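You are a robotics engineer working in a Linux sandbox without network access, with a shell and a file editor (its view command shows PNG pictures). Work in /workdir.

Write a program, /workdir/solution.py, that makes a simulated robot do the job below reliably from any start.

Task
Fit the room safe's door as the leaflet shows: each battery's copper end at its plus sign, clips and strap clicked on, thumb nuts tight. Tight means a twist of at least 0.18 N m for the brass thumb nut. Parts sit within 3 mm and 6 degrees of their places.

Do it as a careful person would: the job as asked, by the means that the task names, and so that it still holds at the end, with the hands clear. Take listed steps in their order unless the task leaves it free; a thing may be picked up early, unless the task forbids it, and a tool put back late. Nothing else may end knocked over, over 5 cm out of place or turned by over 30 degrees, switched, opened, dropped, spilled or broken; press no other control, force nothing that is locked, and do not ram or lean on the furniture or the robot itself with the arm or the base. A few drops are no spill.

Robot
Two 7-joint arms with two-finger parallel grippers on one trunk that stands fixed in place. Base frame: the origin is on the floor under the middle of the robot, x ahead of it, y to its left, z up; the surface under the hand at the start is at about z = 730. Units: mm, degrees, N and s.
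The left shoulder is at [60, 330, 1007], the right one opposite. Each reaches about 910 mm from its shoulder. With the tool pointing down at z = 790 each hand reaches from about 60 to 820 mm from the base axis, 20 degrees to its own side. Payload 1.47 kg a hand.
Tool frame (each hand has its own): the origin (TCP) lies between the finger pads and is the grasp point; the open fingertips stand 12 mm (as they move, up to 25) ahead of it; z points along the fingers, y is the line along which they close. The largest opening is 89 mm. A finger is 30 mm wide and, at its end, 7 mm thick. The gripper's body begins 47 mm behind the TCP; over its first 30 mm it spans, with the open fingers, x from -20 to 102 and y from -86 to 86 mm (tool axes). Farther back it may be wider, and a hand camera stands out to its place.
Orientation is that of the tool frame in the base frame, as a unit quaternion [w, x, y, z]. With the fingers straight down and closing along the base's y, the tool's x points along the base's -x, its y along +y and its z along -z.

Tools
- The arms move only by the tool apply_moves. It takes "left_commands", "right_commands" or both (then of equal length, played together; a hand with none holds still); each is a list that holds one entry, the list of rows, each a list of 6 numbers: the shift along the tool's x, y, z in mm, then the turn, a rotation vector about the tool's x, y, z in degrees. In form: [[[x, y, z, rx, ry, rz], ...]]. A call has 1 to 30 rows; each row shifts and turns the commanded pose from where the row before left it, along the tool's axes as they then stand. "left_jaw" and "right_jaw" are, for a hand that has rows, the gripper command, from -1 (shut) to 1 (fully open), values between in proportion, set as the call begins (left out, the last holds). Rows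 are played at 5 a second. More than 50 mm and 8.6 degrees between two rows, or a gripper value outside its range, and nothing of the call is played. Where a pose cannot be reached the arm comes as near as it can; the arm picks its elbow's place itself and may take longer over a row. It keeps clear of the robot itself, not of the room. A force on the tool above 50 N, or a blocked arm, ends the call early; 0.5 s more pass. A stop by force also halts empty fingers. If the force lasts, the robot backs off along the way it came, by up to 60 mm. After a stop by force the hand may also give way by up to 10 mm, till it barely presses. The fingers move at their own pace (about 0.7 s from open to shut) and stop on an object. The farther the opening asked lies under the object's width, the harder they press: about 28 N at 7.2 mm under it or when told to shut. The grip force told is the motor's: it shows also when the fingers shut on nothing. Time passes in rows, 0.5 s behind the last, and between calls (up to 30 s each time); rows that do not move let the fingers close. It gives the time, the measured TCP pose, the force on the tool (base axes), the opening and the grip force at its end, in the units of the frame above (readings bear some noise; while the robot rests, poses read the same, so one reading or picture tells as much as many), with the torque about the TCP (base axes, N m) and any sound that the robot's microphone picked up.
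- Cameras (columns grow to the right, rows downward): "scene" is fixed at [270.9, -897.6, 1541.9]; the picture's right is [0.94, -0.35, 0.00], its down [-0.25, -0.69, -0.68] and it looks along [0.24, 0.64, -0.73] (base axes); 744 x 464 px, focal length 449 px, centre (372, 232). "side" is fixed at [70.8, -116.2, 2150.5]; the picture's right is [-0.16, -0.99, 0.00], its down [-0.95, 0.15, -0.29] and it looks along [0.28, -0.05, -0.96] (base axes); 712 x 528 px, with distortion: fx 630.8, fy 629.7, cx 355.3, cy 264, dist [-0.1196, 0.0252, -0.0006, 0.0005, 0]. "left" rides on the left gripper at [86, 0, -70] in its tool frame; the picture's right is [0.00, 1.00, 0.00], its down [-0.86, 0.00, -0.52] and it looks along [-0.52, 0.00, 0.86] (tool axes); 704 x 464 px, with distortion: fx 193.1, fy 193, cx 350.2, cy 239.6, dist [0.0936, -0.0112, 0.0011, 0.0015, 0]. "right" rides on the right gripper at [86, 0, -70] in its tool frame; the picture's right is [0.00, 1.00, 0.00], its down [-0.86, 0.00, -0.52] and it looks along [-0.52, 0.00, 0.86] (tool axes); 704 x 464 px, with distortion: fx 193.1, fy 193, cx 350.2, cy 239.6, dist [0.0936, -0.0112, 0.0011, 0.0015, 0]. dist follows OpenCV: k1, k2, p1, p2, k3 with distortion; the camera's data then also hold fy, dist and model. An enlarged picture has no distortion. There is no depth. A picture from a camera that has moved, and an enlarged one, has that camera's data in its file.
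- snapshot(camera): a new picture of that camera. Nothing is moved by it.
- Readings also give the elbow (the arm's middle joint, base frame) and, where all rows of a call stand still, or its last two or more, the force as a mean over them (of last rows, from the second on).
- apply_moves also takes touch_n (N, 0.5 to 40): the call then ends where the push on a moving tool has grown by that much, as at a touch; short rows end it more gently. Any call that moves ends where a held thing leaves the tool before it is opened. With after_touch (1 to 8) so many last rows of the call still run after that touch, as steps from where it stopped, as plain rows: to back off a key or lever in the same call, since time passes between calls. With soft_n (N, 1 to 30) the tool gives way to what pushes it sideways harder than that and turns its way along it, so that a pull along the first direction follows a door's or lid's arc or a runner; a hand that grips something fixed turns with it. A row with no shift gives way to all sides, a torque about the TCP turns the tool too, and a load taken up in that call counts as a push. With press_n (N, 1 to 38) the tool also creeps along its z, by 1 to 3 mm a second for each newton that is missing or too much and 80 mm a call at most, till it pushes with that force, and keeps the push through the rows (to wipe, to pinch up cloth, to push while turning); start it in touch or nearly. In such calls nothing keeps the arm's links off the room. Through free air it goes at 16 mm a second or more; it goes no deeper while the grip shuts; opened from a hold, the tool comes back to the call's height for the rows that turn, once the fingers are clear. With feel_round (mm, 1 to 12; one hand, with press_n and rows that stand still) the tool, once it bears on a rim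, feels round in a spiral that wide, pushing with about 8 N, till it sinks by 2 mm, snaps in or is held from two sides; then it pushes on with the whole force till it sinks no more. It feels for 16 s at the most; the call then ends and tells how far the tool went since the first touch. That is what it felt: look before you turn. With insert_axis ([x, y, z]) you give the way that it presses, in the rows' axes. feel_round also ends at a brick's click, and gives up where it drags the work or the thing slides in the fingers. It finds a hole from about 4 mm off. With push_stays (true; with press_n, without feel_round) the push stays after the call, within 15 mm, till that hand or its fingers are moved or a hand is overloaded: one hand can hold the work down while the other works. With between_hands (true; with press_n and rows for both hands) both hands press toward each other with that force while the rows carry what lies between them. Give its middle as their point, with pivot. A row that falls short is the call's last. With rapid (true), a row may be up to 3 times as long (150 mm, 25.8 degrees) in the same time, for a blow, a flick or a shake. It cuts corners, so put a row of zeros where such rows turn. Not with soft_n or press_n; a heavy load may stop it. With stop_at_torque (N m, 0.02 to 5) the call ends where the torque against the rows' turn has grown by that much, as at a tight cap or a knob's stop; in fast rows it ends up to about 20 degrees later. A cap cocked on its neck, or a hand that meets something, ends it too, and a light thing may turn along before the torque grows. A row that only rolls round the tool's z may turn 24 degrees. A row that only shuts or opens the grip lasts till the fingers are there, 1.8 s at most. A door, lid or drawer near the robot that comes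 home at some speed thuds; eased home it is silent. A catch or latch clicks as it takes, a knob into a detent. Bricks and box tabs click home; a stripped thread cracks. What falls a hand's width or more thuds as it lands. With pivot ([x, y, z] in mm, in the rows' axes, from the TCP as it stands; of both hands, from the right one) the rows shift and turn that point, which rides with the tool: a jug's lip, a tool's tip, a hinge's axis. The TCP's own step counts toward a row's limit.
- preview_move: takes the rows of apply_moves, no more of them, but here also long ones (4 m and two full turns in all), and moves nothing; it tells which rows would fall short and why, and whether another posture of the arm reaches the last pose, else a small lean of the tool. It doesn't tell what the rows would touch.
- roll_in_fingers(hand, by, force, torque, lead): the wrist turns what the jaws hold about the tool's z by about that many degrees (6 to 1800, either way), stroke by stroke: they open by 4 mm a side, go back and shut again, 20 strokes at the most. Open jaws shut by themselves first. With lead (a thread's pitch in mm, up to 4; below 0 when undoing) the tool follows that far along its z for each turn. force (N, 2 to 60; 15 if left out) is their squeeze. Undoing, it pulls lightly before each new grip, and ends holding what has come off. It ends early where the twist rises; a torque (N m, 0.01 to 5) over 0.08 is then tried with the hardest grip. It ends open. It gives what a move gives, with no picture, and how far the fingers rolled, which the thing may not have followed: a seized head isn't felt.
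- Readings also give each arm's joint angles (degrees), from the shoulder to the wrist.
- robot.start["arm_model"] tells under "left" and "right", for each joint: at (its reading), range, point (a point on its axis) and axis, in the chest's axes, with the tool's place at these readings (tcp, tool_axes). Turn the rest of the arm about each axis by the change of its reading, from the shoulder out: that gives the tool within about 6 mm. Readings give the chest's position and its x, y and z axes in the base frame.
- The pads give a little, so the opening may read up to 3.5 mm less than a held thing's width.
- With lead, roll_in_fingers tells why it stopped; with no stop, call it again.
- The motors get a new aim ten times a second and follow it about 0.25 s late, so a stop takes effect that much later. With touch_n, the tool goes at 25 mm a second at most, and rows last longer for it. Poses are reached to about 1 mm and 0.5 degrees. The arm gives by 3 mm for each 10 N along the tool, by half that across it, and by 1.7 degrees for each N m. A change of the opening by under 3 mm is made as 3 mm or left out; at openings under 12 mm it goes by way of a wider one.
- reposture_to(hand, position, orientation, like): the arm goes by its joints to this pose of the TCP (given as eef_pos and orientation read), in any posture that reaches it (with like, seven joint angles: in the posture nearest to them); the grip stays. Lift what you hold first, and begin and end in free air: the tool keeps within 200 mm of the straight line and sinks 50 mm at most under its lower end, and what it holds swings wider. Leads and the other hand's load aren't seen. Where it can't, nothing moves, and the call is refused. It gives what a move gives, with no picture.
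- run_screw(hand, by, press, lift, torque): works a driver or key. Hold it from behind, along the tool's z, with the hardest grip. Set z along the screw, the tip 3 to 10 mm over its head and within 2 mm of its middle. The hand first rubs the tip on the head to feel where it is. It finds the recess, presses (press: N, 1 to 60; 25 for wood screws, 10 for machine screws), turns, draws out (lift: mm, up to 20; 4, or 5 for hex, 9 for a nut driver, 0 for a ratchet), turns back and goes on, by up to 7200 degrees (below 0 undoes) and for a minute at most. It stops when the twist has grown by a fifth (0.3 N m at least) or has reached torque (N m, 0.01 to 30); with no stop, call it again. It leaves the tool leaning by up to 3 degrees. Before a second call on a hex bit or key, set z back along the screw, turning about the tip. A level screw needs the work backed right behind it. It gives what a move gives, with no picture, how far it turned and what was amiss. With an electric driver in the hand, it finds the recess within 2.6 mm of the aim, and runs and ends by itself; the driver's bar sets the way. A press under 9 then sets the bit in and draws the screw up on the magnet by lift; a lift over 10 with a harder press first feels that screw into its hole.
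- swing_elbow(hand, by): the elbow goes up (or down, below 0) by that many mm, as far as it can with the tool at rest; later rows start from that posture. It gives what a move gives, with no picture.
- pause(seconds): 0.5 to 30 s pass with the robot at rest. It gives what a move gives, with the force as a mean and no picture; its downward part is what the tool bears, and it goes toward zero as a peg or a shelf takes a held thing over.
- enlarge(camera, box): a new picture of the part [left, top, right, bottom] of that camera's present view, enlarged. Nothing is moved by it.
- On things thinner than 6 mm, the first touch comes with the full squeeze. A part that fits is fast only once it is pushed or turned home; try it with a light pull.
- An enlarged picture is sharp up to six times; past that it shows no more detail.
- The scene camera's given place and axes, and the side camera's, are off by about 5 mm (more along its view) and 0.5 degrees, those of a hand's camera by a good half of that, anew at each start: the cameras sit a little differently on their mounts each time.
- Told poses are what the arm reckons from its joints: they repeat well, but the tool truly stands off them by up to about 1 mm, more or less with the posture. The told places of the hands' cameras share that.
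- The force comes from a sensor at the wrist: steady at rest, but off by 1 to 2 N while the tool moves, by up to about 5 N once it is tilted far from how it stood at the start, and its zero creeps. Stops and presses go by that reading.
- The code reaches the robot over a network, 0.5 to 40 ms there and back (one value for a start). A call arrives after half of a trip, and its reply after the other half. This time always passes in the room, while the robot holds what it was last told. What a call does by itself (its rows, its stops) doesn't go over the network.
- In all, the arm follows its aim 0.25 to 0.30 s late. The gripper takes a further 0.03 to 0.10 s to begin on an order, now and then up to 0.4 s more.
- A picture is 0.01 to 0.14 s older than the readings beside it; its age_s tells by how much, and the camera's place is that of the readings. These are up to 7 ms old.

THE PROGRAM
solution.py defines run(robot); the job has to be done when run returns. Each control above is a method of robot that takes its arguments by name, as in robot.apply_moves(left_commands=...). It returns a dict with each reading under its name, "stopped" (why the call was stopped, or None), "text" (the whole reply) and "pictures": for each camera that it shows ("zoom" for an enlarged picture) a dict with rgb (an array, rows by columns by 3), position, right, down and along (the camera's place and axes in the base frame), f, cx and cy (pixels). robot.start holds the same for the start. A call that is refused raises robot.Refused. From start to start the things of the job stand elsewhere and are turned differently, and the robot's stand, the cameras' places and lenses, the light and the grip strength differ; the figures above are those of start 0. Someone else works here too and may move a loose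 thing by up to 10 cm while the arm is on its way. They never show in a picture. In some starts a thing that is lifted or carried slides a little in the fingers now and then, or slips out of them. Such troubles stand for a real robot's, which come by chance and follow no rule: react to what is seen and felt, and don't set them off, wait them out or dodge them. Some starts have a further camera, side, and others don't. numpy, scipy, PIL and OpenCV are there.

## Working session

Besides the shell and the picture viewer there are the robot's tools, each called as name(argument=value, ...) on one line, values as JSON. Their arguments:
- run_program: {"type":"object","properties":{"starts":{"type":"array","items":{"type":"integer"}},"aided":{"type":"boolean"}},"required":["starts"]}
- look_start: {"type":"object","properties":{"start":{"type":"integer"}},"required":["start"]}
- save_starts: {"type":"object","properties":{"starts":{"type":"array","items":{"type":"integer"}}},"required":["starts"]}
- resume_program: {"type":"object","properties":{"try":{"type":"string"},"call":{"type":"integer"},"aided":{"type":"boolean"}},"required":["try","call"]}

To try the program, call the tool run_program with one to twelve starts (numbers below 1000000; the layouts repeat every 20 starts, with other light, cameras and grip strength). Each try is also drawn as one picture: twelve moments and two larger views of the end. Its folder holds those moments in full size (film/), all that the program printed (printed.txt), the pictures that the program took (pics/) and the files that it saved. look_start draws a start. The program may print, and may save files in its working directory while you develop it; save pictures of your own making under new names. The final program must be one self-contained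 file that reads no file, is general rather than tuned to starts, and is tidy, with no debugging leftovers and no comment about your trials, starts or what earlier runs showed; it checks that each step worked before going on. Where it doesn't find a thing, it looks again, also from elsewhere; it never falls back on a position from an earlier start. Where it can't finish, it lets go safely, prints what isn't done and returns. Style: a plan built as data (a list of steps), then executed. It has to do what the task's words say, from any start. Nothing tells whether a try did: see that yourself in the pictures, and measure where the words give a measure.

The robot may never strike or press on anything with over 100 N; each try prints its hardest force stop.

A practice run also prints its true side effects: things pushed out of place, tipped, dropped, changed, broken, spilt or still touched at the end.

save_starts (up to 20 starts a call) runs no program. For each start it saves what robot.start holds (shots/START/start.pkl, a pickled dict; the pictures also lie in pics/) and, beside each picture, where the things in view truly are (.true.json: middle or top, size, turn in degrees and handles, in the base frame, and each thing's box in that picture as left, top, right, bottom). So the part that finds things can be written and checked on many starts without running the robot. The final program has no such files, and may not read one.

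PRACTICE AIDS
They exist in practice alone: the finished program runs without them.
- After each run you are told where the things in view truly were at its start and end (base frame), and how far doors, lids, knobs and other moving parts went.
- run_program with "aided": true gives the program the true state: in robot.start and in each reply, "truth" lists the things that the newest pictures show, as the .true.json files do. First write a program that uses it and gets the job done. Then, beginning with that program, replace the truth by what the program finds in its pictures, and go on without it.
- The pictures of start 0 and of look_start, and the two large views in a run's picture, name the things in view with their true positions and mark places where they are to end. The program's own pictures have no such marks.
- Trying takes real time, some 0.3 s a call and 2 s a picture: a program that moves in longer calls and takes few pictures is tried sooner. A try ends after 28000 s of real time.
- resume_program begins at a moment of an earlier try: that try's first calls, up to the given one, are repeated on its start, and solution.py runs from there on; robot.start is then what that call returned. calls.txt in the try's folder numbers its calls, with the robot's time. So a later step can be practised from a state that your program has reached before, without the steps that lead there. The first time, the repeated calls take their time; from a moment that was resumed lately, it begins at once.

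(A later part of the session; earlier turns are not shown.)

```bash
cd /workdir && cat src/c_models.py
```

```text
# ---------------------------------------------------------------- the things
# Each stands on z = 0 of its own frame. The door's x runs toward the bolts and its y toward the
# key barrel, as in the leaflet's view from above.

ALONG_X = pose(rotation=(0, 90, 0))
ALONG_Y = pose(rotation=(90, 0, 0))

# Lines on which the fingers may close.
BY_X, BY_Y, BY_Z = np.eye(3)[:, None]
ROUND_Z = np.array([bearing(angle) for angle in range(0, 180, 30)])
ROUND_X = np.array([np.roll(bearing(angle), 1) for angle in range(0, 180, 10)])


@dataclass(eq=False)
class Grip:
    """Where the fingers can hold a part, in its frame."""
    width: float
    lines: np.ndarray
    at: tuple
    past: tuple  # How far the fingertips may go beyond that point, the best first.


@dataclass(eq=False)
class Kind:
    """A sort of thing."""
    name: str
    shape: Shape
    period: float = 360  # It looks the same again after such a turn about z; 0 if it is round.
    grips: tuple = ()
    falls: tuple = ()  # The turns by which it may lie otherwise than upright.
    rough: Shape = None  # How it looks from afar.
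    roll: float = 360  # It looks the same again after such a turn about x.
    telltale: Shape = None  # A small feature that alone tells which way up it lies.

    def __post_init__(self):
        self.rough = self.rough or self.shape
        self.middle = (self.rough.hull.min(0) + self.rough.hull.max(0)) / 2
        self.size = float(np.linalg.norm(self.rough.hull - self.middle, axis=1).max())
        self.rests = [self.resting(pose(rotation=fall)) for fall in ((0, 0, 0), *self.falls)]

    def resting(self, turned):
        """The pose, turned so, in which it stands on z = 0 with its middle over the origin."""
        x, y, _ = carry(turned, self.middle)
        return shifted(turned, (-x, -y, -carry(turned, self.rough.hull)[:, 2].min()))

    @cache
    def topples(self, *up):
        """The direction in its frame that comes to be on top when it is let go with this one up."""
        up, levers = unit(np.array(up)), self.rough.centroid - self.rough.hull
        for step in [0.05] * 40 + [0.01] * 10:
            tries = unit(up + step * (np.array(list(product((0, 1, -1), repeat=3)))))
            up = tries[(tries @ levers.T).max(1).argmin()]
        return up if self.falls else UP


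def door_shape():
    shape = Shape(3).box((0, 0), (300, 190), 0, 5, weight=0)
    shape.line((150, -91, 5), (150, 91, 5))
    shape.box((-148.4, 0), (3, 190), 0, 14.8, bevel=0.3, weight=0.5)
    shape.outline(rectangle((-107.9, -72), (62.3, 20.3)), 5.2)
    for side in (1, -1):
        shape.box((0, side * 93.5), (299.6, 3), 0, 14.8, bevel=0.3, weight=0.5)
        shape.rod((0, 0), 5.9, -17, 17, frame=pose((-155, side * 58, 7)) @ ALONG_Y, weight=0.5)
        # A locking bar's guide: bed, stop, rails and the cheeks that take the clip.
        shape.box((102, side * 48), (96, 27), 5, 8.8, bevel=0.3, foot=False)
        shape.box((56.2, side * 48), (4.2, 18), 8.8, 16.7, bevel=0.3, foot=False)
        for edge in (1, -1):
            shape.box((71.7, side * 48 + edge * 11.2), (25, 2.95), 8.8, 13.9, bevel=0.3, foot=False)
            shape.box((123, side * 48 + edge * 11.45), (15.35, 3.85), 8.8, 27.6, bevel=0.3, foot=False)
        # A post of the bridge, with its stud.
        shape.prism([(20, side * 72) + bearing(a)[:2] * 7.1 for a in range(30, 360, 60)], 5, 27)
        shape.rod((20, side * 72), 2.96, 27, 40.5, bevel=0.7, foot=False)
        # Two of the circuit board's four feet.
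        shape.rod((-34 + side * 22, -50 + side * 15), 4.4, 5, 11)
        shape.rod((-34 + side * 22, -50 + side * 15), 1.9, 11, 18, bevel=0.7, foot=False)
        shape.rod((-34 + side * 22, -50 - side * 15), 2.9, 5, 11)
        # The battery holder's walls and the tab that takes the strap.
        shape.box((-110 + side * 27.5, 0), (3, 88), 5, 16.7, bevel=0.3, weight=0.5)
        shape.box((-110, side * 42.4), (52, 3.3), 5, 13.8, bevel=0.3, weight=0.5)
        shape.box((-110, side * 42.5), (18, 2.9), 13.8, 22.3, bevel=0.3, weight=0.5, foot=False)
    for y in (-22, 0, 22):
        shape.box((-110, y), (52, 5.7), 7.4, 13.8, bevel=0.3, weight=0.5, foot=False)
    for y in (-33, -11, 11, 33):
        for size in ((44.5, 8.6), (43.3, 7.4)):
            shape.outline(rectangle((-110, y), size), 7.4, 0.3)
    for y in (4, -33):
        shape.rod((20, y), 7, 5, 7, foot=False).rod((20, y), 2.95, 7, 24.6, bevel=0.7, foot=False)
    shape.rod((-52, 72), 13.95, 5, 13.7, bevel=0.3).circle((-52, 72), 10.35, 13.7)
    shape.box((-30, 34), (44, 31), 5, 9.8, bevel=0.3).outline(rectangle((-30, 34), (37.4, 25.4)), 9.8)
    return shape.paint("slate", (70, 100, 130), (-15, 0, 15), 5).paint("brass", (100, 142), (-48, 48), 9)


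def leaflet_shape():
    shape = Shape(10).prism([(-2, 0), (215, 0), (150, 266)], -210, 210, frame=ALONG_Y, weight=0)
    face = pose((-4, 0, 4), (0, -60, 0))
    shape.outline(rectangle((150, 0), (300, 420)), 0, frame=face)
    shape.outline(rectangle((45, -120), (68, 108)), 0, frame=face)
    shape.outline([(87, 84), (33, 101), (11, -3), (66, -20)], 0, frame=face)
    shape.outline(rectangle((139, 0), (262, 400)), 0, 0.5, face)
    shape.outline(rectangle((139, 0), (88, 400)), 0, 0.5, face)
    return shape


def rack_shape():
    shape = Shape(3).box((0, 0), (129, 62), 0, 6)
    for slot in (-48.75, -16.25, 16.25, 48.75):
        for side in (1, -1):
            shape.box((slot + side * 9, 0), (2.5, 50), 6, 9.5, weight=0.3, foot=False)
    return shape.paint("wood", (-32.5, 0, 32.5), (-20, 0, 20), 6)


def pin_shape(step, block_weight):
    """A locking bar's pin on its block."""
    shape = Shape(step).box((-41.6, 0), (24.8, 18), 0, 18, bevel=1, weight=block_weight)
    return shape.rod((-42, 0), 2.92, 18, 30.3, bevel=0.7, foot=False)


def bar_shape():
    shape = pin_shape(1.5, 1.0)
    shape.rod((0, 0), 8.95, -29.2, 53.6, bevel=1.5, frame=pose((0, 0, 9)) @ ALONG_X, foot=False)
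    return shape.paint("steel", range(-20, 50, 15), (-3.5, 3.5), 5.5, 12.5)


def staple_shape(width, length, height, back, paint):
    """A clip or the strap: a back with a leg at each end."""
    shape = Shape(1.2).box((0, 0), (width, length), height - back, height, bevel=1)
    for side in (1, -1):
        shape.box((0, side * (length / 2 - 1.6)), (width, 3.2), 0, height - 2.5, bevel=1)
    return shape.paint(paint, (-4, 0, 4), np.linspace(-0.35, 0.35, 4) * length, height - back / 2)


def link_shape(size, thickness, rib, hole, paint):
    """The yoke or the bridge: a strip with a rib on it and a hole near each end."""
    shape = Shape(1.5).box((0, 0), size, 0, thickness, bevel=0.3)
    shape.box((0, 0), rib, thickness, 17, bevel=0.8, foot=False)
    shape.circle((0, hole), 4.1, thickness).circle((0, -hole), 4.1, thickness)
    return shape.paint(paint, (-3, 3), (-12, -4, 4, 12), 13).paint(paint, (0,), (-35, 35), 2)


def gear_kind(name, teeth, root, tip, paint):
    """A gear. From afar its teeth blur into a round edge."""
    toothed = Shape(1).rod((0, 0), root, 0, 10, weight=0)
    for tooth in range(teeth):
        toothed.prism([(root - 0.3, -1.45), (tip, -0.72), (tip, 0.72), (root - 0.3, 1.45)], 0, 10,
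                      frame=flat(0, 0, 0, tooth * 360 / teeth))
    blurred = Shape(1).rod((0, 0), (root + tip) / 2, 0, 10)
    spots = (-root / 2 - 1, root / 2 + 1)
    for shape in (toothed, blurred):
        shape.rod((0, 0), 6.65, 10, 17, bevel=0.3, foot=False).circle((0, 0), 3.27, 17)
        shape.paint(paint, spots, spots, 2.5, 7.5)
    grips = Grip(13.3, ROUND_Z, (0, 0, 14), (2.8,)), Grip(root + tip, ROUND_Z, (0, 0, 5), (2, 0))
    return Kind(name, toothed, 360 / teeth, grips, (OVER, ON_SIDE), blurred)


def barrel_shape():
    shape = Shape(1).rod((0, 0), 9.95, 0, 24, bevel=1.7).rod((0, 0), 11, 21.2, 25.8, bevel=1.3)
    shape.circle((0, 0), 5.95, 26).circle((0, 0), 3.65, 26)
    return shape.paint("brass", (-5.5, 5.5), (-5.5, 5.5), 4, 22)


def nut_shape():
    shape = Shape(1).rod((0, 0), 6, 0, 3.4, weight=0).rod((0, 0), 12.6, 3.4, 13.6, bevel=0.3)
    return shape.circle((0, 0), 3.2, 13.6).paint("brass", (-6, 6), (-6, 6), 6.5, 10.5)


def motor_shape():
    shaft = pose((0, 0, 10)) @ ALONG_X
    shape = Shape(1.2).box((-20.5, 0), (32.7, 23.6), 0.2, 19.8, bevel=3.7)
    shape.box((-38, 0), (2.45, 21.2), 1, 19, bevel=1.4)
    shape.line((-35, -7, 19.8), (-35, 7, 19.8)).line((-35, -7, 0.2), (-35, 7, 0.2), -UP)
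    shape.rod((0, 0), 0.95, -4.1, 14.5, frame=shaft, foot=False)
    shape.rod((0, 0), 3.95, 14.5, 38.5, frame=shaft, weight=0.5)
    return shape.paint("steel", (-28, -20, -12), (-7, 7), 5, 15).paint("copper", (20, 26, 32), (0,), 10)


def board_shape():
    shape = Shape(1.2).box((0, 0), (58, 44), 0, 1.5).box((0, 0), (19.8, 16), 1.5, 18, bevel=0.6)
    shape.rod((-19, 12), 5.9, 1.5, 8.9, bevel=0.5).box((19.4, -10.4), (11, 11), 1.5, 3.2)
    shape.circle((22, 15), 2.75, 1.5).circle((-22, -15), 2.75, 1.5)
    shape.paint("blue", (-5, 5), (-3, 3), 18).paint("black", (-20, -18), (12,), 9)
    shape.paint("green", (-25, 25), (0,), 1.5).paint("green", (-8, -1.6, 8), (16,), 1.5)
    return shape.paint("gilt", (-8, -1.6, 8), (-17, -14), 1.5)


def battery_shape():
    axis = pose((0, 0, 7)) @ ALONG_X
    shape = Shape(1).rod((0, 0), 7, -25, 23.3, bevel=0.4, frame=axis).band(7, 8.5, axis)
    shape.rod((0, 0), 2.8, 23.3, 24.8, bevel=0.3, frame=axis, weight=0.5, foot=False)
    shape.paint("teal", (-19, -13, -7, -1), (-2.5, 2.5), 11)
    return shape.paint("copper", (13, 16, 19), (-2.5, 2.5), 11)


OVER, ON_SIDE, ON_LEFT, ON_RIGHT = (180, 0, 0), (0, 90, 0), (-90, 0, 0), (90, 0, 0)

DOOR = Kind("door", door_shape())
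LEAFLET = Kind("leaflet", leaflet_shape())
RACK = Kind("battery rack", rack_shape(), 180)
BAR = Kind("locking bar", bar_shape(), 360, (
    Grip(18, BY_Y, (-22, 0, 9), (3,)), Grip(18, BY_Y, (-42, 0, 9), (2,)),
    Grip(18, ROUND_X, (-3, 0, 9), (3.5, 2)), Grip(18, BY_Y, (22, 0, 9), (5,))),
    (ON_LEFT, ON_RIGHT), telltale=pin_shape(1, 0))
CLIP = Kind("clip", staple_shape(15.3, 33.6, 15.4, 5.25, "red"), 180, (
    Grip(33.6, BY_Y, (0, 0, 8), (4, 1, -2)), Grip(15.3, BY_X, (0, 0, 12.8), (2.3, 7))),
    (ON_SIDE, OVER, ON_LEFT))
YOKE = Kind("yoke", link_shape((21.4, 119.5), 3.9, (14, 39.7), 48, "brass"), 180, (
    Grip(14, BY_X, (0, 0, 11), (5, 1)), Grip(39.7, BY_Y, (0, 0, 11), (5, 1)),
    *(Grip(14, BY_X, (0, y, 11), (5, 1)) for y in (-12, 12)),
    Grip(21.4, BY_X, (0, 0, 2), (4,)), Grip(17, BY_Z, (0, 0, 8.5), (2, -2)),
    Grip(39.7, BY_Y, (0, 0, 14.5), (2, -1))), ((0, 106, 0), OVER))
BARREL = Kind("key barrel", barrel_shape(), 0, (
    Grip(21.7, ROUND_Z, (0, 0, 22), (9, 4)), Grip(20, ROUND_Z, (0, 0, 10), (2, -2))),
    ((0, 87, 0), OVER))
MOTOR = Kind("motor", motor_shape(), 360, (
    *(Grip(24, BY_Y, (x, 0, 10), (3, 0)) for x in (-19, -29, -10)),
    Grip(20, BY_Z, (-20, 0, 10), (2,))), (ON_LEFT, ON_RIGHT), roll=180)
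SMALL_GEAR = gear_kind("small gear", 15, 11.6, 14.0, "blue")
LARGE_GEAR = gear_kind("large gear", 28, 22.55, 24.9, "ivory")
BOARD = Kind("circuit board", board_shape(), 360, (
    Grip(16, BY_Y, (0, 0, 14), (3.5,)), Grip(19.8, BY_X, (0, 0, 14), (3.5,)),
    *(Grip(44, BY_Y, (x, 0, 1), (5,)) for x in (0, -18, 18))), (OVER,))
BATTERY = Kind("battery", battery_shape(), 360, (
    Grip(50, BY_X, (0, 0, 7), (1, -2)), *(Grip(14, BY_Y, (x, 0, 7), (4.5, 2)) for x in (0, -16, 16))),
    roll=0.1)
STRAP = Kind("strap", staple_shape(18, 95.1, 13.8, 4, "white"), 180, (
    *(Grip(18, BY_X, (0, y, 12), (3, 6)) for y in (0, -20, 20, -36, 36)),
    *(Grip(18, BY_X, (0, y, 7), (3, 0)) for y in (-45, 45)),
    Grip(4, BY_Z, (0, 0, 11.8), (0,))), (ON_SIDE, OVER))
BRIDGE = Kind("gear bridge", link_shape((23.2, 167.1), 3.75, (12, 55.3), 72, "steel"), 180, (
    Grip(12, BY_X, (0, 0, 11), (4.5, 1)), Grip(55.3, BY_Y, (0, 0, 11), (4.5, 1)),
    *(Grip(12, BY_X, (0, y, 11), (4.5, 1)) for y in (-18, 18)),
    Grip(23.2, BY_X, (0, 0, 2), (4,)), Grip(17, BY_Z, (0, 0, 8.5), (2, -2)),
    Grip(55.3, BY_Y, (0, 0, 14.5), (2, -1))), ((0, 113, 0), OVER))
NUT = Kind("thumb nut", nut_shape(), 0, (
    Grip(25.2, ROUND_Z, (0, 0, 8.5), (5, 2.5, -1)), Grip(13.6, BY_Z, (0, 0, 6.8), (4,))), (OVER, ON_SIDE))


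# ---------------------------------------------------------------- the hand

CAMERA_IN_TOOL = pose((86.2, 0, -69.45), (0, -31.12, 0)) @ flat(0, 0, 0, 90)
HAND_BODY = (Shape(12).box((0, 0), (58, 108), -100, -45, weight=0)
             .box((0, 0), (76, 108), -170, -100, weight=0).rod((0, 0), 52, -300, -170, weight=0)
             .box((-46, 0), (28, 38), -124, -78, weight=0).box((55, 0), (44, 16), -135, -85, weight=0)
             .box((91, 0), (42, 38), -102, -60, weight=0))


def fingertip(width):
    """How far the fingertips stand ahead of the TCP at an opening."""
    return math.sqrt(55.25 ** 2 - (width / 2 - 8.9) ** 2) - 29.95


@cache
def fingers(width, play=0.0):
    """The room that the fingers take at an opening and at up to play mm more."""
    shape, tip = Shape(4), fingertip(width)
    for side, (breadth, thickness, back, front) in product((1, -1), (
            (30, 7.2, 42, 0), (16, 14.1, 42, 10.5), (32, 22, 52, 38), (32, 38, 66, 50), (16, 53, 95, 62))):
        depth = thickness + play / 2
        shape.box((0, side * (width + depth) / 2), (breadth, depth), tip - back, tip - front, weight=0)
    return shape


def finger_outline(width):
    """The lines along which the hand's camera sees the fingers against the background."""
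    shape, tip = Shape(0.8), fingertip(width)
    lines = [((15, 2.8, -1.46), (15, 5.8, -1.46)), ((15, 7.08, -3), (15, 7.08, -10)),
             ((6.95, 10.7, -10.58), (6.95, 13.3, -10.58)), ((6.95, 14.05, -12), (6.95, 14.05, -30)),
             ((-9, 0.08, -0.43), (9, 0.08, -0.43)), ((-15.44, 0.08, -6), (-15.44, 0.08, -26))]
    for ends in lines:
        for side in (1, -1):
            shape.line(*((x, side * (width / 2 + y), tip + z) for x, y, z in ends), -UP)
    return shape
```

```bash
cd /workdir && cat src/i_work.py
```

```text
# ---------------------------------------------------------------- the work

@dataclass(frozen=True)
class Step:
    """One part to fit."""
    name: str
    kind: Kind
    seat: tuple  # x, y, z and yaw in the door's frame. With no yaw, the plus sign tells it.
    lead: float  # So far over its seat the part may first meet something.
    finish: str = "rest"
    stand: float = 0.0  # So far over its seat it stands when it is to be finished.
    pushes: tuple = (6, 11)  # The forces that ease it in; more would tip a long part in the fingers.


PLAN = [
    Step("first locking bar", BAR, (113.8, 48, 9, 0), 18.5),
    Step("second locking bar", BAR, (113.8, -48, 9, 0), 18.5),
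    Step("first clip", CLIP, (123, 48, 17.8, 0), 10, "click"),
    Step("second clip", CLIP, (123, -48, 17.8, 0), 10, "click"),
    Step("yoke", YOKE, (71.8, 0, 27, 0), 12.5, pushes=(4,)),
    Step("key barrel", BARREL, (-52, 72, 5, 0), 9),
    Step("motor", MOTOR, (-8.8, 34, 5, 0), 5),
    Step("small gear", SMALL_GEAR, (20, -33, 7, 6), 18),
    Step("large gear", LARGE_GEAR, (20, 4, 7.6, 0), 17.5),
    Step("circuit board", BOARD, (-34, -50, 11, 0), 7),
    *(Step(f"battery {n}", BATTERY, (-110, slot, 7.4, None), 9.5, "drop", 4.4)
      for n, slot in enumerate(SLOTS, 1)),
    Step("battery strap", STRAP, (-110, 0, 13.6, 0), 9, "click", 1.0),
    Step("gear bridge", BRIDGE, (20, 0, 27, 0), 13.5, pushes=(4,)),
    Step("first thumb nut", NUT, (20, 72, 31, 0), 9.5, "screw", 6.4),
    Step("second thumb nut", NUT, (20, -72, 31, 0), 9.5, "screw", 6.4),
]
LEAN_TO_FINISH = {"rest": 40, "drop": 30, "click": 10, "screw": 0}
PROBES = [[np.zeros(3), *(bearing(first + angle) * radius for angle in (0, 180, 90, 270))]
          for first, radius in ((0, 0.9), (45, 1.4))]
TIGHT = 0.3  # N m
ATTEMPTS = 9


class Fitter:
    """Carries out a plan, with whichever hand suits each part."""

    def __init__(self, robot, plan):
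        self.plan = plan
        self.arms = [Arm(robot, "left"), Arm(robot, "right")]
        self.bench = Bench(Counter(step.kind for step in plan))
        self.planner = Planner(self.bench, self.arms)
        self.lookout = Lookout(self.bench, self.planner)
        self.plus = None
        self.last_seen = None  # Where the part in work was when its exact pose was lost.
        self.finished = set()  # Steps whose part was let go in its seat.
        self.door_known = False

    def seat_of(self, step):
        """A step's seat in the door's frame."""
        x, y, z, yaw = step.seat
        return flat(x, y, z, self.plus[y] if yaw is None else yaw)

    # Taking and leaving

    def take(self, move):
        arm, part, hold = move.arm, move.part, move.hold
        self.bench.loose.remove(part)
        self.planner.tried.append(hold)
        self.last_seen = part.middle
        hover = self.planner.cruising(backed(part.frame @ hold.tool, 28))
        self.planner.travel(arm, hover, width=hold.width + move.play)
        arm.lift_elbow()
        self.lookout.see_part(arm, part)
        tool = part.frame @ hold.tool
        arm.go(backed(tool, 28))
        if arm.move(tool, step=5, touch_n=6) and np.linalg.norm(arm.aim[:3, 3] - tool[:3, 3]) > 2:
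            raise Trouble(f"the fingers met something on their way to the {part.kind.name}")
        arm.grip = hold.width
        arm.set_width(hold.width - 10)
        note("  grip", hold.width, move.play, arm.read("width"), arm.read("grip_force"), arm.read("contact_force"), arm.read("joint angles"))  #dev
        if not arm.holding or arm.read("width") > hold.width + 2.5:
            raise Trouble(f"the fingers didn't close on the {part.kind.name}")
        self.lookout.see_grip(arm, part)

    def lift(self, arm):
        """Lift the load gently out of what it may be caught in; tells whether it came free."""
        return not arm.move(raised(arm.aim, 20), step=3, touch_n=12)

    def let_go(self, arm, play):
        """Open the fingers by play and draw them clear."""
        arm.load, self.last_seen = None, carry(arm.measured(), (0, 0, 20))
        arm.set_width(max(arm.read("width"), arm.grip) + play)
        self.draw_back(arm)

    def draw_back(self, arm):
        back = backed(arm.aim, 28)
        arm.go(back, self.planner.cruising(back), step=20)

    def set_down(self, arm, frame):
        """Leave the load on the table at a pose; tells whether the place was free."""
        kind, tool = arm.load.kind, frame @ inverse(arm.load.frame)
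        self.planner.travel(arm, raised(tool, 32))
        if not arm.move(raised(tool, 8), step=5, touch_n=5):
            arm.move(raised(tool, -5), step=1.5, touch_n=3)
        if not arm.holding:
            raise Trouble(f"the {kind.name} has slipped out")
        if arm.aim[2, 3] > tool[2, 3] + 8:
            return False
        self.let_go(arm, 8)
        return True

    def free_hand(self, arm):
        """After a trouble: set down what the hand still holds, and get it clear."""
        if arm.load and arm.holding and (arm.aim[2, 3] > TABLE + 110 or self.lift(arm)):
            kind = arm.load.kind
            arm.go(self.planner.cruising(arm.aim, arm.load))
            self.lookout.see_load(arm, 15)
            hold = Hold(kind, inverse(arm.load.frame), arm.grip, 0, False)
            part = Thing(kind, arm.aim @ arm.load.frame)
            for frame, _ in islice(self.planner.places(arm, part, hold), 0, 12, 3):
                if self.set_down(arm, frame):
                    return
            raise Trouble(f"there is no place for the {kind.name}")
        if arm.load or lowest(fingers(20), arm.aim) < TABLE + CRUISE - 10:
            taken, slipped = self.last_seen, not arm.holding
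            self.let_go(arm, 6 * (arm.read("width") < arm.grip + 3))
            if slipped and taken is not None:
                # The hand has gone on a little since the part fell.
                back = taken - self.last_seen
                self.last_seen += unit(back) * min(np.linalg.norm(back), 45)

    # Fitting

    def line_up(self, arm, step, seat):
        """Bring the load exactly over a seat, given in the door's frame, by pictures of both."""
        def over(height):
            return raised(self.bench.door.frame @ seat, height) @ inverse(arm.load.frame)

        self.planner.travel(arm, self.planner.cruising(over(step.lead + 10), arm.load))
        for looks in range(4):
            picture, square = self.lookout.see_load(arm, 25)
            if not square:
                raise Trouble(f"the {step.kind.name} has slid in the fingers")
            held = picture.tool @ arm.load.frame
            self.lookout.see_door(picture, 2 if looks else 4, [(step.kind.rough, held)])
            goal = over(step.lead + 4)
            miss = np.abs(outline_of(step.kind, goal @ arm.load.frame) - outline_of(step.kind, held)).max()
            note("  line", round(miss, 2))  #dev
            arm.go(goal, step=25)
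            if looks and miss < 2:
                return
        raise Trouble(f"the {step.kind.name} won't line up")

    def lower(self, arm, step, seat, probes):
        """Lower the load into its seat; tells whether it is in. From a rim it hops to the next probe."""
        kind, arm.heard = step.kind, ""
        for count, probe in enumerate(probes):
            # A gear also turns by part of a tooth, so as to mesh.
            spin = kind.period * count * 0.4 % kind.period if 0 < kind.period < 90 else 0
            goal = self.bench.door.frame @ shifted(seat @ flat(0, 0, step.stand, spin), probe)
            tool = goal @ inverse(arm.load.frame)
            if count:
                clear = raised(arm.aim, 3.5)
                arm.go(clear, raised(tool, clear[2, 3] - tool[2, 3]), step=4)
            for force in step.pushes:
                arm.move(raised(tool, 0 if step.finish == "drop" else -4), step=2, touch_n=force)
                note("  down" if force == step.pushes[0] and not count else f"  again{count}", arm.measured()[:3, 3] - tool[:3, 3], arm.read("contact_force"), arm.heard)  #dev
                if not arm.holding:
                    raise Trouble(f"the {kind.name} has slipped out")
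                if arm.measured()[2, 3] - tool[2, 3] < np.clip(0.55 * (step.lead - step.stand), 1.8, 4.0):
                    return True
        return False

    def click(self, arm, step):
        """Push harder and harder till the part snaps on; then try it with a light pull."""
        bottom = raised(arm.aim, -14)
        for force in (12, 15, 18, 21, 24, 28):
            if "snap" not in arm.heard:
                arm.move(bottom, step=1, touch_n=force)
                note("  push", force, arm.measured()[:3, 3] - bottom[:3, 3] - (0, 0, 14), arm.read("contact_force"), arm.heard)  #dev
        here = arm.aim  #dev
        fast = arm.move(raised(arm.aim, 5), step=0.5, touch_n=3.5)
        note("  pull", fast, arm.measured()[:3, 3] - here[:3, 3], arm.read("contact_force"), arm.heard)  #dev
        if not (fast and arm.holding):
            raise Trouble(f"the {step.kind.name} didn't click on")

    def screw(self, arm, step):
        """Run a nut down its stud till the twist has risen to tight."""
        arm.load, wrist, stopped = None, arm.read("joint angles")[6], None
        for _ in range(5):
            if not stopped:
                stopped = arm.call("roll_in_fingers", hand=arm.name, by=1800, force=15, torque=TIGHT,
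                                   lead=1.0)
                note("  roll", stopped, arm.reading.get("fingers rolled"), arm.read("eef_pos"), arm.read("joint angles"), arm.heard)  #dev
        arm.roll(wrist - arm.read("joint angles")[6])
        if "torque" not in (stopped or ""):
            raise Trouble(f"the {step.kind.name} didn't get tight ({stopped or 'it goes on turning'})")

    def insert(self, move, step):
        """Take a part to its seat, fasten it and let it go."""
        arm, door = move.arm, self.bench.door
        seat = inverse(door.frame) @ raised(move.goal, -step.stand)
        off = inverse(move.goal) @ move.part.frame
        begun = move.part.perched and in_place(step.kind, raised(off, -off[2, 3]))
        self.take(move)
        if begun:
            seat = min(alike(step.kind, seat),
                       key=lambda frame: np.linalg.norm(door.frame @ frame - move.part.frame))
        elif move.part.perched and not self.lift(arm):
            raise Trouble(f"the {step.kind.name} is caught")
        if not (begun and self.lower(arm, step, seat, PROBES[0][:1])):
            for probes in PROBES:
                self.line_up(arm, step, seat)
                if self.lower(arm, step, seat, probes):
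                    break
                if not self.lift(arm):
                    raise Trouble(f"the {step.kind.name} is caught")
            else:
                raise Trouble(f"the {step.kind.name} doesn't go in")
        if step.finish in ("click", "screw"):
            getattr(self, step.finish)(arm, step)
        self.finished.add(step)
        self.let_go(arm, 0 if step.finish == "screw" else RELEASE - 1)
        picture = arm.look_at(outline_of(step.kind, door.frame @ seat), 25)
        if not self.lookout.is_seated(picture, step.kind, seat):
            raise Trouble(f"the {step.kind.name} doesn't look seated")
        self.tick_off(step)

    def tick_off(self, step):
        self.bench.fitted[step] = Thing(step.kind, self.bench.door.frame @ self.seat_of(step))
        self.last_seen = None
        self.planner.tried.clear()

    # Keeping track

    def find_door(self, but):
        """Look over the table till the door and the leaflet are found, and read the plus signs.

        Parts are noted on the way, but for a kind of which one may lie any way up.
        """
        bench = self.bench
        for views in SURVEYS:
            self.lookout.survey(views, but=but)
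            if bench.door and bench.leaflet and (self.plus or not bench.lacking()):
                break
        if not (bench.door and bench.leaflet):
            raise Lost("the door and the leaflet aren't both to be found")
        self.plus = self.plus or self.lookout.read_plus_signs()
        self.door_known = True

    def looks_seated(self, step):
        seat = self.seat_of(step)
        middle = carry(self.bench.door.frame @ seat, step.kind.middle)
        return any(self.lookout.is_seated(picture, step.kind, seat)
                   for picture in self.lookout.pictures_of(middle, step.kind.size + 25, 2))

    def inspect(self):
        """Look over the parts fitted so far, and take up again the steps that are in doubt."""
        bench = self.bench
        pictures = [picture for x in (-80, 80)
                    for picture in self.lookout.pictures_of(carry(bench.door.frame, (x, 0, 15)), 105, 1)]
        for step in list(bench.fitted):
            part = bench.fitted.pop(step)
            if any(self.lookout.is_seated(picture, step.kind, self.seat_of(step))
                   for picture in sorted(pictures, key=lambda picture: -picture.shows(part))):
                self.tick_off(step)

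    def carry_out(self, step):
        """Get a step done, from whatever state it is in; tells whether a part had to be moved."""
        bench = self.bench
        for arm in self.arms:
            self.free_hand(arm)
        if not self.door_known:
            self.find_door(None if self.last_seen is None else step.kind)
        fastened = step in self.finished or step.finish in ("rest", "drop")
        if step in self.finished:
            if self.looks_seated(step):
                self.tick_off(step)
                return False
            self.finished.discard(step)
            self.last_seen = (bench.door.frame @ self.seat_of(step))[:3, 3]
        for _ in range(5):
            parts = [part for part in bench.loose if part.kind is step.kind]
            if not parts or self.last_seen is not None and bench.lacking()[step.kind]:
                parts = [self.lookout.find(step.kind, self.last_seen)]
            seat = bench.door.frame @ self.seat_of(step)
            if fastened and in_place(step.kind, inverse(seat) @ parts[0].frame):
                bench.loose.remove(parts[0])
                self.tick_off(step)
                return False
            move = self.planner.choose(parts, raised(seat, step.stand), LEAN_TO_FINISH[step.finish])
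            if not move:
                self.last_seen = parts[0].middle
                bench.loose.remove(parts[0])
                raise Trouble(f"there is no way to take the {step.kind.name}")
            note(" direct" if move.to_seat else " ferry", move.arm.name, move.hold.width, round(move.hold.lean), move.play, round(move.cost, 1), move.goal[:3, 3], slant(move.goal[:3, 2]).round(), "pick", slant(-(move.part.frame @ move.hold.tool)[:3, 2]).round(), "put", slant(-(move.goal @ move.hold.tool)[:3, 2]).round())  #dev
            if move.to_seat:
                self.insert(move, step)
                return True
            self.ferry(move)
        raise Trouble(f"the {step.kind.name} won't come to lie so that it can be fitted")

    def ferry(self, move):
        """Take a part and set it down where, or how, it is better to take."""
        arm = move.arm
        self.take(move)
        if move.part.perched and not self.lift(arm):
            raise Trouble(f"the {move.part.kind.name} is caught")
        self.planner.travel(arm, self.planner.cruising(move.goal @ inverse(arm.load.frame), arm.load))
        self.lookout.see_load(arm, 15)
        if not self.set_down(arm, move.goal):
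            raise Trouble(f"something lies where the {move.part.kind.name} was to go")
        if stands(move.part.kind, move.goal):
            self.bench.loose.append(Thing(move.part.kind, move.goal))
            self.last_seen = None

    def work(self):
        """Do the steps in their order; returns those that aren't done."""
        for arm in self.arms:
            arm.go(raised(arm.aim, max(0.0, arm.berth[2, 3] - arm.aim[2, 3])))
            arm.reposture(arm.berth)
        troubles = Counter()
        while ((left := [step for step in self.plan if step not in self.bench.fitted])
               and troubles[left[0]] < ATTEMPTS):
            try:
                note("STEP", left[0].name, max(arm.reading["time"] for arm in self.arms))  #dev
                if self.carry_out(left[0]) and (troubles[left[0]] or len(left) == 1):
                    self.inspect()
            except Trouble as trouble:
                print(f"{left[0].name}: {trouble}")
                troubles[left[0]] += ATTEMPTS // 2 + 1 if isinstance(trouble, Lost) else 1
                self.door_known &= not isinstance(trouble, DoorMoved) and troubles[left[0]] % 3 > 0
        return left

    def withdraw(self):
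        for arm in self.arms:
            try:
                self.free_hand(arm)
                self.planner.park(arm)
            except Trouble as trouble:
                print(f"The {arm.name} hand isn't parked: {trouble}")


def run(robot):
    fitter = Fitter(robot, PLAN)
    left = fitter.work()
    fitter.withdraw()
    print("Not done: " + ", ".join(step.name for step in left) if left else "The safe's door is fitted.")
```

```bash
cd /workdir && cat src/h_look.py; cat t27.py; cat t25.py; cat x_tumble.py
```

```text
# ---------------------------------------------------------------- looking

# Where the cameras look over the table from: arm, the camera's place, yaw and pitch.
SURVEYS = (
    ((0, (570, 150, 1190), 0, 19), (0, (450, 150, 1190), 0, 0), (1, (570, -600, 1190), 0, 19),
     (1, (450, -600, 1190), 0, 0), (1, (450, -230, 1190), 0, 0), (1, (570, -230, 1190), 0, 19)),
    ((0, (360, 230, 1170), 30, 0), (0, (620, 200, 1170), 0, 8), (0, (520, 20, 1170), -30, 0),
     (1, (370, -130, 1170), 30, 0), (1, (500, -400, 1170), 0, 0), (1, (640, -520, 1170), 0, 12),
     (1, (400, -720, 1170), -40, 0)))
SLOTS = (33, 11, -11, -33)


def outline_of(kind, frame):
    return carry(frame, kind.rough.hull[::5])


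def pad_frame(tool, width):
    """An upright frame between the fingertips, with its y along the line on which they close."""
    return flat(*carry(tool, (0, 0, fingertip(width) - 3)), heading(tool[:3, 1]) + 90)


class Lookout:
    """Takes the pictures that keep the bench up to date."""

    def __init__(self, bench, planner):
        self.bench, self.planner = bench, planner

    def survey(self, views, fallen=False, but=None):
        """Look over the whole table."""
        bench, pictures = self.bench, []
        for side, eye, yaw, pitch in views:
            arm = self.planner.arms[side]
            self.planner.travel(arm, lens_pose(eye, yaw, pitch), width=89)
            if not arm.calibrated:
                arm.calibrate()
                arm.set_width(89)
            pictures.append(arm.look())
        bench.find_fixtures(pictures)
        bench.review(pictures)
        bench.find_parts(pictures, fallen, but)
        note("survey", [(t.kind.name, t.middle[:2].round(), round(t.score, 2)) for t in bench.fixtures() + bench.loose])  #dev

    def pictures_of(self, point, radius, count):
        """Pictures of all that is within a radius of a point, each from another direction."""
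        sights, hand = [], None
        rim = point + np.array([bearing(angle) for angle in range(0, 360, 45)]) * radius
        for arm, tool in self.planner.views(point, max(190, 1.9 * radius)):
            sight = unit(point - carry(tool, CAMERA_IN_TOOL[:3, 3]))
            if hand in (None, arm) and all(sight @ other < 0.85 for other in sights):
                self.planner.travel(arm, tool, width=89)
                hand, sights = arm, sights + [sight]
                yield arm.look_at(rim, 0)
                if len(sights) == count:
                    return
        if not sights:
            raise Trouble("there is no place to look from")

    def search(self, kind, point, radius):
        """Look for a part within a radius of a point, however it may lie; the likeliest first."""
        point, closely = np.array([*point[:2], TABLE + 12]), radius < 50
        pictures = list(self.pictures_of(point, radius + kind.size, 3 if closely else 2))
        record("search", pictures, kind, pose(point), radius)  #dev
        self.bench.review(pictures)
        self.bench.find_parts(pictures, but=kind)
        return self.bench.identify(kind, pictures, point, radius, 3 if closely else 1)

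    def find(self, kind, point):
        """Find a part that isn't known to lie anywhere: near a point first, then all over."""
        bench = self.bench

        def sweeps():
            if point is not None:
                yield self.search(kind, point, 115)
            for views in SURVEYS:
                known = list(bench.loose)
                self.survey(views, fallen=True)
                guesses = [thing for thing in bench.loose if thing.kind is kind and thing not in known]
                bench.loose = [thing for thing in bench.loose if thing not in guesses]
                yield guesses
                for x in (-75, 75):
                    yield self.search(kind, carry(bench.door.frame, (x, 0, 0)), 100)

        # A weak likeness will do only once there has been a look all over.
        found = []
        for count, guesses in enumerate(sweeps()):
            for guess in guesses:
                if all(part.score < 0.5 for part in found):
                    found += self.search(kind, guess.middle, 20)
            if any(part.score > 0.42 or count > 2 for part in found):
                bench.loose += distinct(found, 1)
                return bench.loose[-1]
        raise Lost(f"no {kind.name} is to be found")

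    def see_door(self, picture, shift=2.0, others=()):
        """Fit the door to a near picture, most exactly where the camera looks."""
        bench = self.bench
        middle = picture.on_table(np.array(picture.rgb.shape[1::-1]) / 2)
        others = [*bench.solids(bench.door), *others]
        frame, score = fit(DOOR.shape, bench.door.frame, [picture], (shift, shift, 1.5, 0.3, 0.3, shift / 4),
                           others, pose(middle))
        note("  door", round(score, 2), (inverse(bench.door.frame) @ frame)[:3, 3], turn_of(inverse(bench.door.frame) @ frame), frame[2, 3].round(2))  #dev
        record("door", [picture], DOOR, frame)  #dev
        if score < 0.35:
            raise DoorMoved("the door isn't where it was")
        bench.move_door(turned_about(middle, righting(frame[:3, 2]), frame))

    def read_plus_signs(self):
        """For each battery slot, the yaw in the door's frame that points to its yellow plus."""
        yellow = Counter()
        for picture in self.pictures_of(carry(self.bench.door.frame, (-100, 0, 8)), 65, 3):
            self.see_door(picture, 7)
            for slot, side in product(SLOTS, (1, -1)):
                patch = [(-110 + side * x, slot + y, 7.4)
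                         for x in np.arange(13, 20, 0.4) for y in np.arange(-2.6, 2.7, 0.4)]
                pixels = picture.project(carry(self.bench.door.frame, patch))
                colours = np.log(sample(picture.rgb, pixels) + 8.0)
                yellow[slot] += side * np.percentile(colours[:, 0] - colours[:, 2], 90)
            note("  plus", dict(yellow))  #dev
            if all(abs(yellow[slot]) > 0.3 for slot in SLOTS):
                return {slot: 0 if yellow[slot] > 0 else 180 for slot in SLOTS}
        raise Trouble("the plus signs can't be read")

    def see_part(self, arm, part):
        """Look from near at a part that is about to be taken, and note exactly where it lies."""
        kind, others = part.kind, self.bench.near(part.middle, 120, part)
        picture = arm.look_at(outline_of(kind, part.frame), 22)
        start = part.frame  #dev
        pin_down(picture, part, others)
        note("  see", kind.name, round(part.score, 2), (inverse(start) @ part.frame)[:3, 3], turn_of(inverse(start) @ part.frame))  #dev
        record("see", [picture], kind, part.frame)  #dev
        if part.score < 0.42 or mistaken(picture, part, others):
            raise Trouble(f"the {kind.name} isn't where it was")

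    def see_grip(self, arm, part):
        """Note how a part sits in the fingers that have just closed on it."""
        kind = part.kind
        picture = arm.look_at(outline_of(kind, part.frame), 8)
        pads, others = pad_frame(picture.tool, arm.grip), self.bench.near(part.middle, 100)
        tilting, spin = 6 if part.perched or part.tilt > 10 else 0.5, kind.period if part.tilt < 10 else 360
        firm, shoved = (fit(kind.shape, part.frame, [picture], leeway, others, pads)
                        for leeway in ((1, 3, 0.8, tilting, tilting, min(4, spin)),
                                       (4, 4, 1.5, 2 * tilting, 2 * tilting, min(12, spin))))
        frame, score = shoved if shoved[1] > firm[1] + 0.15 else firm
        note("  held", round(score, 2), "moved", (inverse(pads) @ frame)[:3, 3] - (inverse(pads) @ part.frame)[:3, 3], turn_of(inverse(part.frame) @ frame))  #dev
        record("held", [picture], kind, frame)  #dev
        if score < 0.38:
            raise Trouble(f"the {kind.name} doesn't sit in the fingers as it should")
        arm.load = Thing(kind, inverse(picture.tool) @ frame, score)

    def see_load(self, arm, margin):
        """Note how the load sits now; gives the picture, and whether it still sits square."""
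        load = arm.load
        picture = arm.look_at(outline_of(load.kind, arm.measured() @ load.frame), margin)
        frame, spin = picture.tool @ load.frame, min(6, load.kind.period)
        # The freer a fit, the better it has to be to count: it is steady, has sagged or has tilted.
        steady, sagged, tilted = (
            fit(load.kind.shape, frame, [picture], leeway, pivot=pad_frame(picture.tool, arm.grip))
            for leeway in ((0.3,) * 6, (0.5, 0.3, 7, 0.3, 0.5, spin), (7, 1, 7, 2, 16, 3)))
        choice = np.argmax((steady[1], sagged[1] - 0.12, tilted[1] - 0.28))
        seen, score = ((frame, steady[1]), sagged, tilted)[choice]
        load.frame = inverse(picture.tool) @ seen
        note("  load", round(steady[1], 2), round(sagged[1], 2), round(tilted[1], 2), choice, (inverse(frame) @ seen)[:3, 3], turn_of(inverse(frame) @ seen), arm.read("width"))  #dev
        record("load", [picture], load.kind, seen)  #dev
        return picture, choice < 2 and score > 0.35

    def is_seated(self, picture, kind, seat):
        """Whether a picture shows a part in its seat, which is given in the door's frame."""
        bench = self.bench
        self.see_door(picture, 3, [(kind.rough, bench.door.frame @ seat)])
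        seat, others = bench.door.frame @ seat, bench.solids()
        frame, score = fit(kind.shape, seat, [picture], (2, 2, 3, 3, 3, min(5, kind.period / 2)), others)
        off = inverse(seat) @ frame
        note("  seated", round(score, 2), off[:3, 3], turn_of(off))  #dev
        record("seated", [picture], kind, frame)  #dev
        return score > 0.4 and in_place(kind, off) and not mistaken(picture, Thing(kind, frame), others)


def pin_down(picture, thing, others):
    """Fit a thing, whose pose is known to about 10 mm, to a near picture."""
    kind, middle = thing.kind, thing.middle
    leeway = (3, 3, 1.5, 3, 3, 7) if thing.perched else (7, 7, 0.8, 0.3, 0.3, 7)
    overhead = Overhead(picture, 1, others, middle, kind.size + 15)
    rest = shifted(thing.frame, -np.r_[thing.frame[:2, 3], TABLE])
    guesses = [thing, *(guess for guess in overhead.search(kind, rest, 2, (-6, 7))
                        if 2 < np.linalg.norm(guess.middle - middle) < 12)]
    for guess in guesses:
        guess.refit([picture], leeway, others)
    best = max(guesses, key=lambda guess: guess.score * overhead.colours(guess))
    thing.frame, thing.score = best.frame, best.score


def mistaken(picture, thing, others):
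    """Whether a picture shows a thing turned half round, or rolled, from how it is thought to lie."""
    if thing.kind.period < 360:
        return False
    overhead = Overhead(picture, 2, others)
    turned = Thing(thing.kind, thing.frame @ turned_about(thing.kind.middle, (0, 0, 180), np.eye(4)))
    return (overhead.telltale(thing) < 0.72
            or overhead.judge(turned, 1, 1).score > 1.2 * overhead.judge(thing, 1, 1).score)


def in_place(kind, off):
    """Whether a part that is so far off its seat is near enough."""
    spin = wrap(heading(off[:3, 0]), kind.period) if kind.period > 90 else 0
    shift = np.linalg.norm(carry(off, kind.middle) - kind.middle)
    return shift < 2.7 and math.hypot(slant(off[:3, 2]), spin) < 5.5
from t25 import *
for k in KN.values():
    if k.grips: print(k.name,k.rough.centroid,k.rough.hull.mean(0),len(holds(k)[0]))
for a,n in (('022/68:195','second locking bar'),('022/68:19','first locking bar')):
    try: f,part,step=state(a,n)
    except IndexError: print([e['n'] for e in ld('runs/022_start68/log.pkl') if e['tag']=='search'][:6]); continue
    t=time.time(); m=f.planner.choose([part],f.bench.door.frame@f.seat_of(step),40); print(desc(m),time.time()-t)
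from t7 import *
from s4 import entry
def state(a,stepname):
    run,e,B,P=entry(a); kind=KN[e['kind']]; C=ld('tmp/found.pkl') if os.path.exists('tmp/found.pkl') else {}
    if a not in C:
        C[a]=B.identify(kind,P,e['frame'][:3,3],e['radius'],3)[0].frame; pickle.dump(C,open('tmp/found.pkl','wb'))
    i=int(a.split('/')[1].split(':')[0]); L=ld(run+'/log.pkl')
    f=make(i,e['things'],e['fitted']); f.bench.ground=make(i,L[0]['things']).bench.ground
    for arm in f.arms: arm.aim=arm.berth
    part=Thing(kind,C[a]); f.bench.loose.append(part)
    return f,part,[s for s in PLAN if s.name==stepname][0]
def desc(m): return ('direct' if m.to_seat else 'ferry',m.arm.name,m.hold.width,round(m.hold.lean),m.play,round(m.cost,1),m.goal[:3,3].round(),'tilt',slant(m.goal[:3,2]).round(),'ends',None if m.to_seat else slant(m.hold.release.up).round(),'pick',slant(-(m.part.frame@m.hold.tool)[:3,2]).round(),'put',slant(-(m.goal@m.hold.tool)[:3,2]).round())
if __name__=='__main__':
    f,part,step=state('022/65:78','second clip'); P=f.planner
    print(inverse(f.bench.door.frame)@part.frame)
    H,T,Cs=holds(part.kind)
    for arm in f.arms:
        st=strain(arm,part.frame@T)
        for h,c in zip(H,st):
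            if np.isfinite(c) and h.possible and P.has_room(arm,part.frame@h.tool,h.width,5,.7,part): print(arm.name,h.width,round(h.lean),h.cost,round(c),round(h.release.cost,1),slant(h.release.up).round(),slant(h.release.frame[:3,2]).round())
JOBS=[
 [('first locking bar',90),('first clip',160),('motor',90),('battery strap',90)],
 [('gear bridge',0),('first thumb nut',130),('second thumb nut',150)],
 [('first locking bar',90),('second locking bar',0),('yoke',150),('small gear',120),('large gear',120)],
 [('first locking bar',0),('first clip',90),('key barrel',130),('circuit board',125),('battery strap',150)],
]
def tumble(f,part,tilt):
    P=f.planner; kind=part.kind; lean=slant(-holds(kind)[1][:,:3,2])
    def check(move):
        h=move.hold; axis=unit(righting(-h.tool[:3,2])) if h.lean>1 else h.tool[:3,1]
        if abs(axis@h.tool[:3,1])<0.9: return math.inf
        if kind in (BAR,MOTOR) and abs(axis[0])<0.9 or kind in (YOKE,BRIDGE) and tilt<120 and abs(axis[1])<0.9: axis=np.array([1.,0,0]) if kind in (BAR,MOTOR) else np.array([0,1.,0])
        if kind is STRAP and tilt<120: axis=np.array([0,1.,0])
        best=None
        for t in (range(tilt-12,tilt-20,-10) if kind in (BAR,MOTOR,STRAP) and tilt<120 else range(tilt,tilt-50,-10)):
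            frame=kind.resting(pose(rotation=axis*t)); T=frame@h.tool
            drop=max(0,1.5-lowest(fingers(h.width,10),T),9-lowest(HAND_BODY,T)); up=kind.topples(*frame[2,:3].round(2))
            if slant(-T[:3,2])<79 and drop<75 and slant(up)>tilt-25:
                c=drop+slant(-T[:3,2])
                if not best or c<best[0]: best=c,Release(raised(frame,drop),up,0)
        if not best: return math.inf
        move.fake=Hold(kind,h.tool,h.width,0,False); move.fake.release=best[1]; return best[0]
    def place(move):
        for move.goal,_ in P.places(move.arm,part,move.fake): return 0
        return math.inf
    m=P.cheapest(part,part.frame,lambda a:0*lean,[check,place])
    if not m: return print('NO TUMBLE')
    print('TUMBLE',kind.name,m.arm.name,m.hold.width,round(m.hold.lean),'tilt',slant(m.goal[:3,2]).round(),'drop',round(lowest(kind.rough,m.goal)-TABLE))
    f.ferry(m)
_find=Lookout.find
def find(self,kind,point):
    part=_find(self,kind,point); print('FOUND',kind.name,round(part.score,2),part.middle,'tilt',round(part.tilt)); return part
Lookout.find=find
_co=Fitter.carry_out; TODO={}
def co(self,step):
    if not self.door_known: self.find_door()
    t=TODO.pop(step.name,0)
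    if t:
        parts=[p for p in self.bench.loose if p.kind is step.kind]
        if parts: tumble(self,min(parts,key=lambda p:abs(p.middle[1]+250)),t); self.planner.tried.clear()
    return _co(self,step)
Fitter.carry_out=co
_work=Fitter.work
def work(self):
    k=JOBSEL.get(round(self.arms[0].read('eef_pos')[0]+self.arms[1].read('eef_pos')[1]),int(self.arms[0].lens['f']*100))%len(JOBS)
    print('JOB',k); TODO.update(JOBS[k]); self.plan=[s for s in PLAN if s.name in TODO]; given=[]
    while True:
        left=_work(self)
        if not left: return given
        print('GIVE UP',left[0].name); given.append(left[0]); self.withdraw(); self.plan.remove(left[0]); self.last_seen=None; self.planner.tried.clear()
Fitter.work=work
KEYS=[284,279,254,227,268,-211,130,-293,203,322,86,-308,408,223,114,291,28,134,313,218]
JOBSEL={k+d:i for i,k in enumerate(KEYS) for d in (0,)}
```

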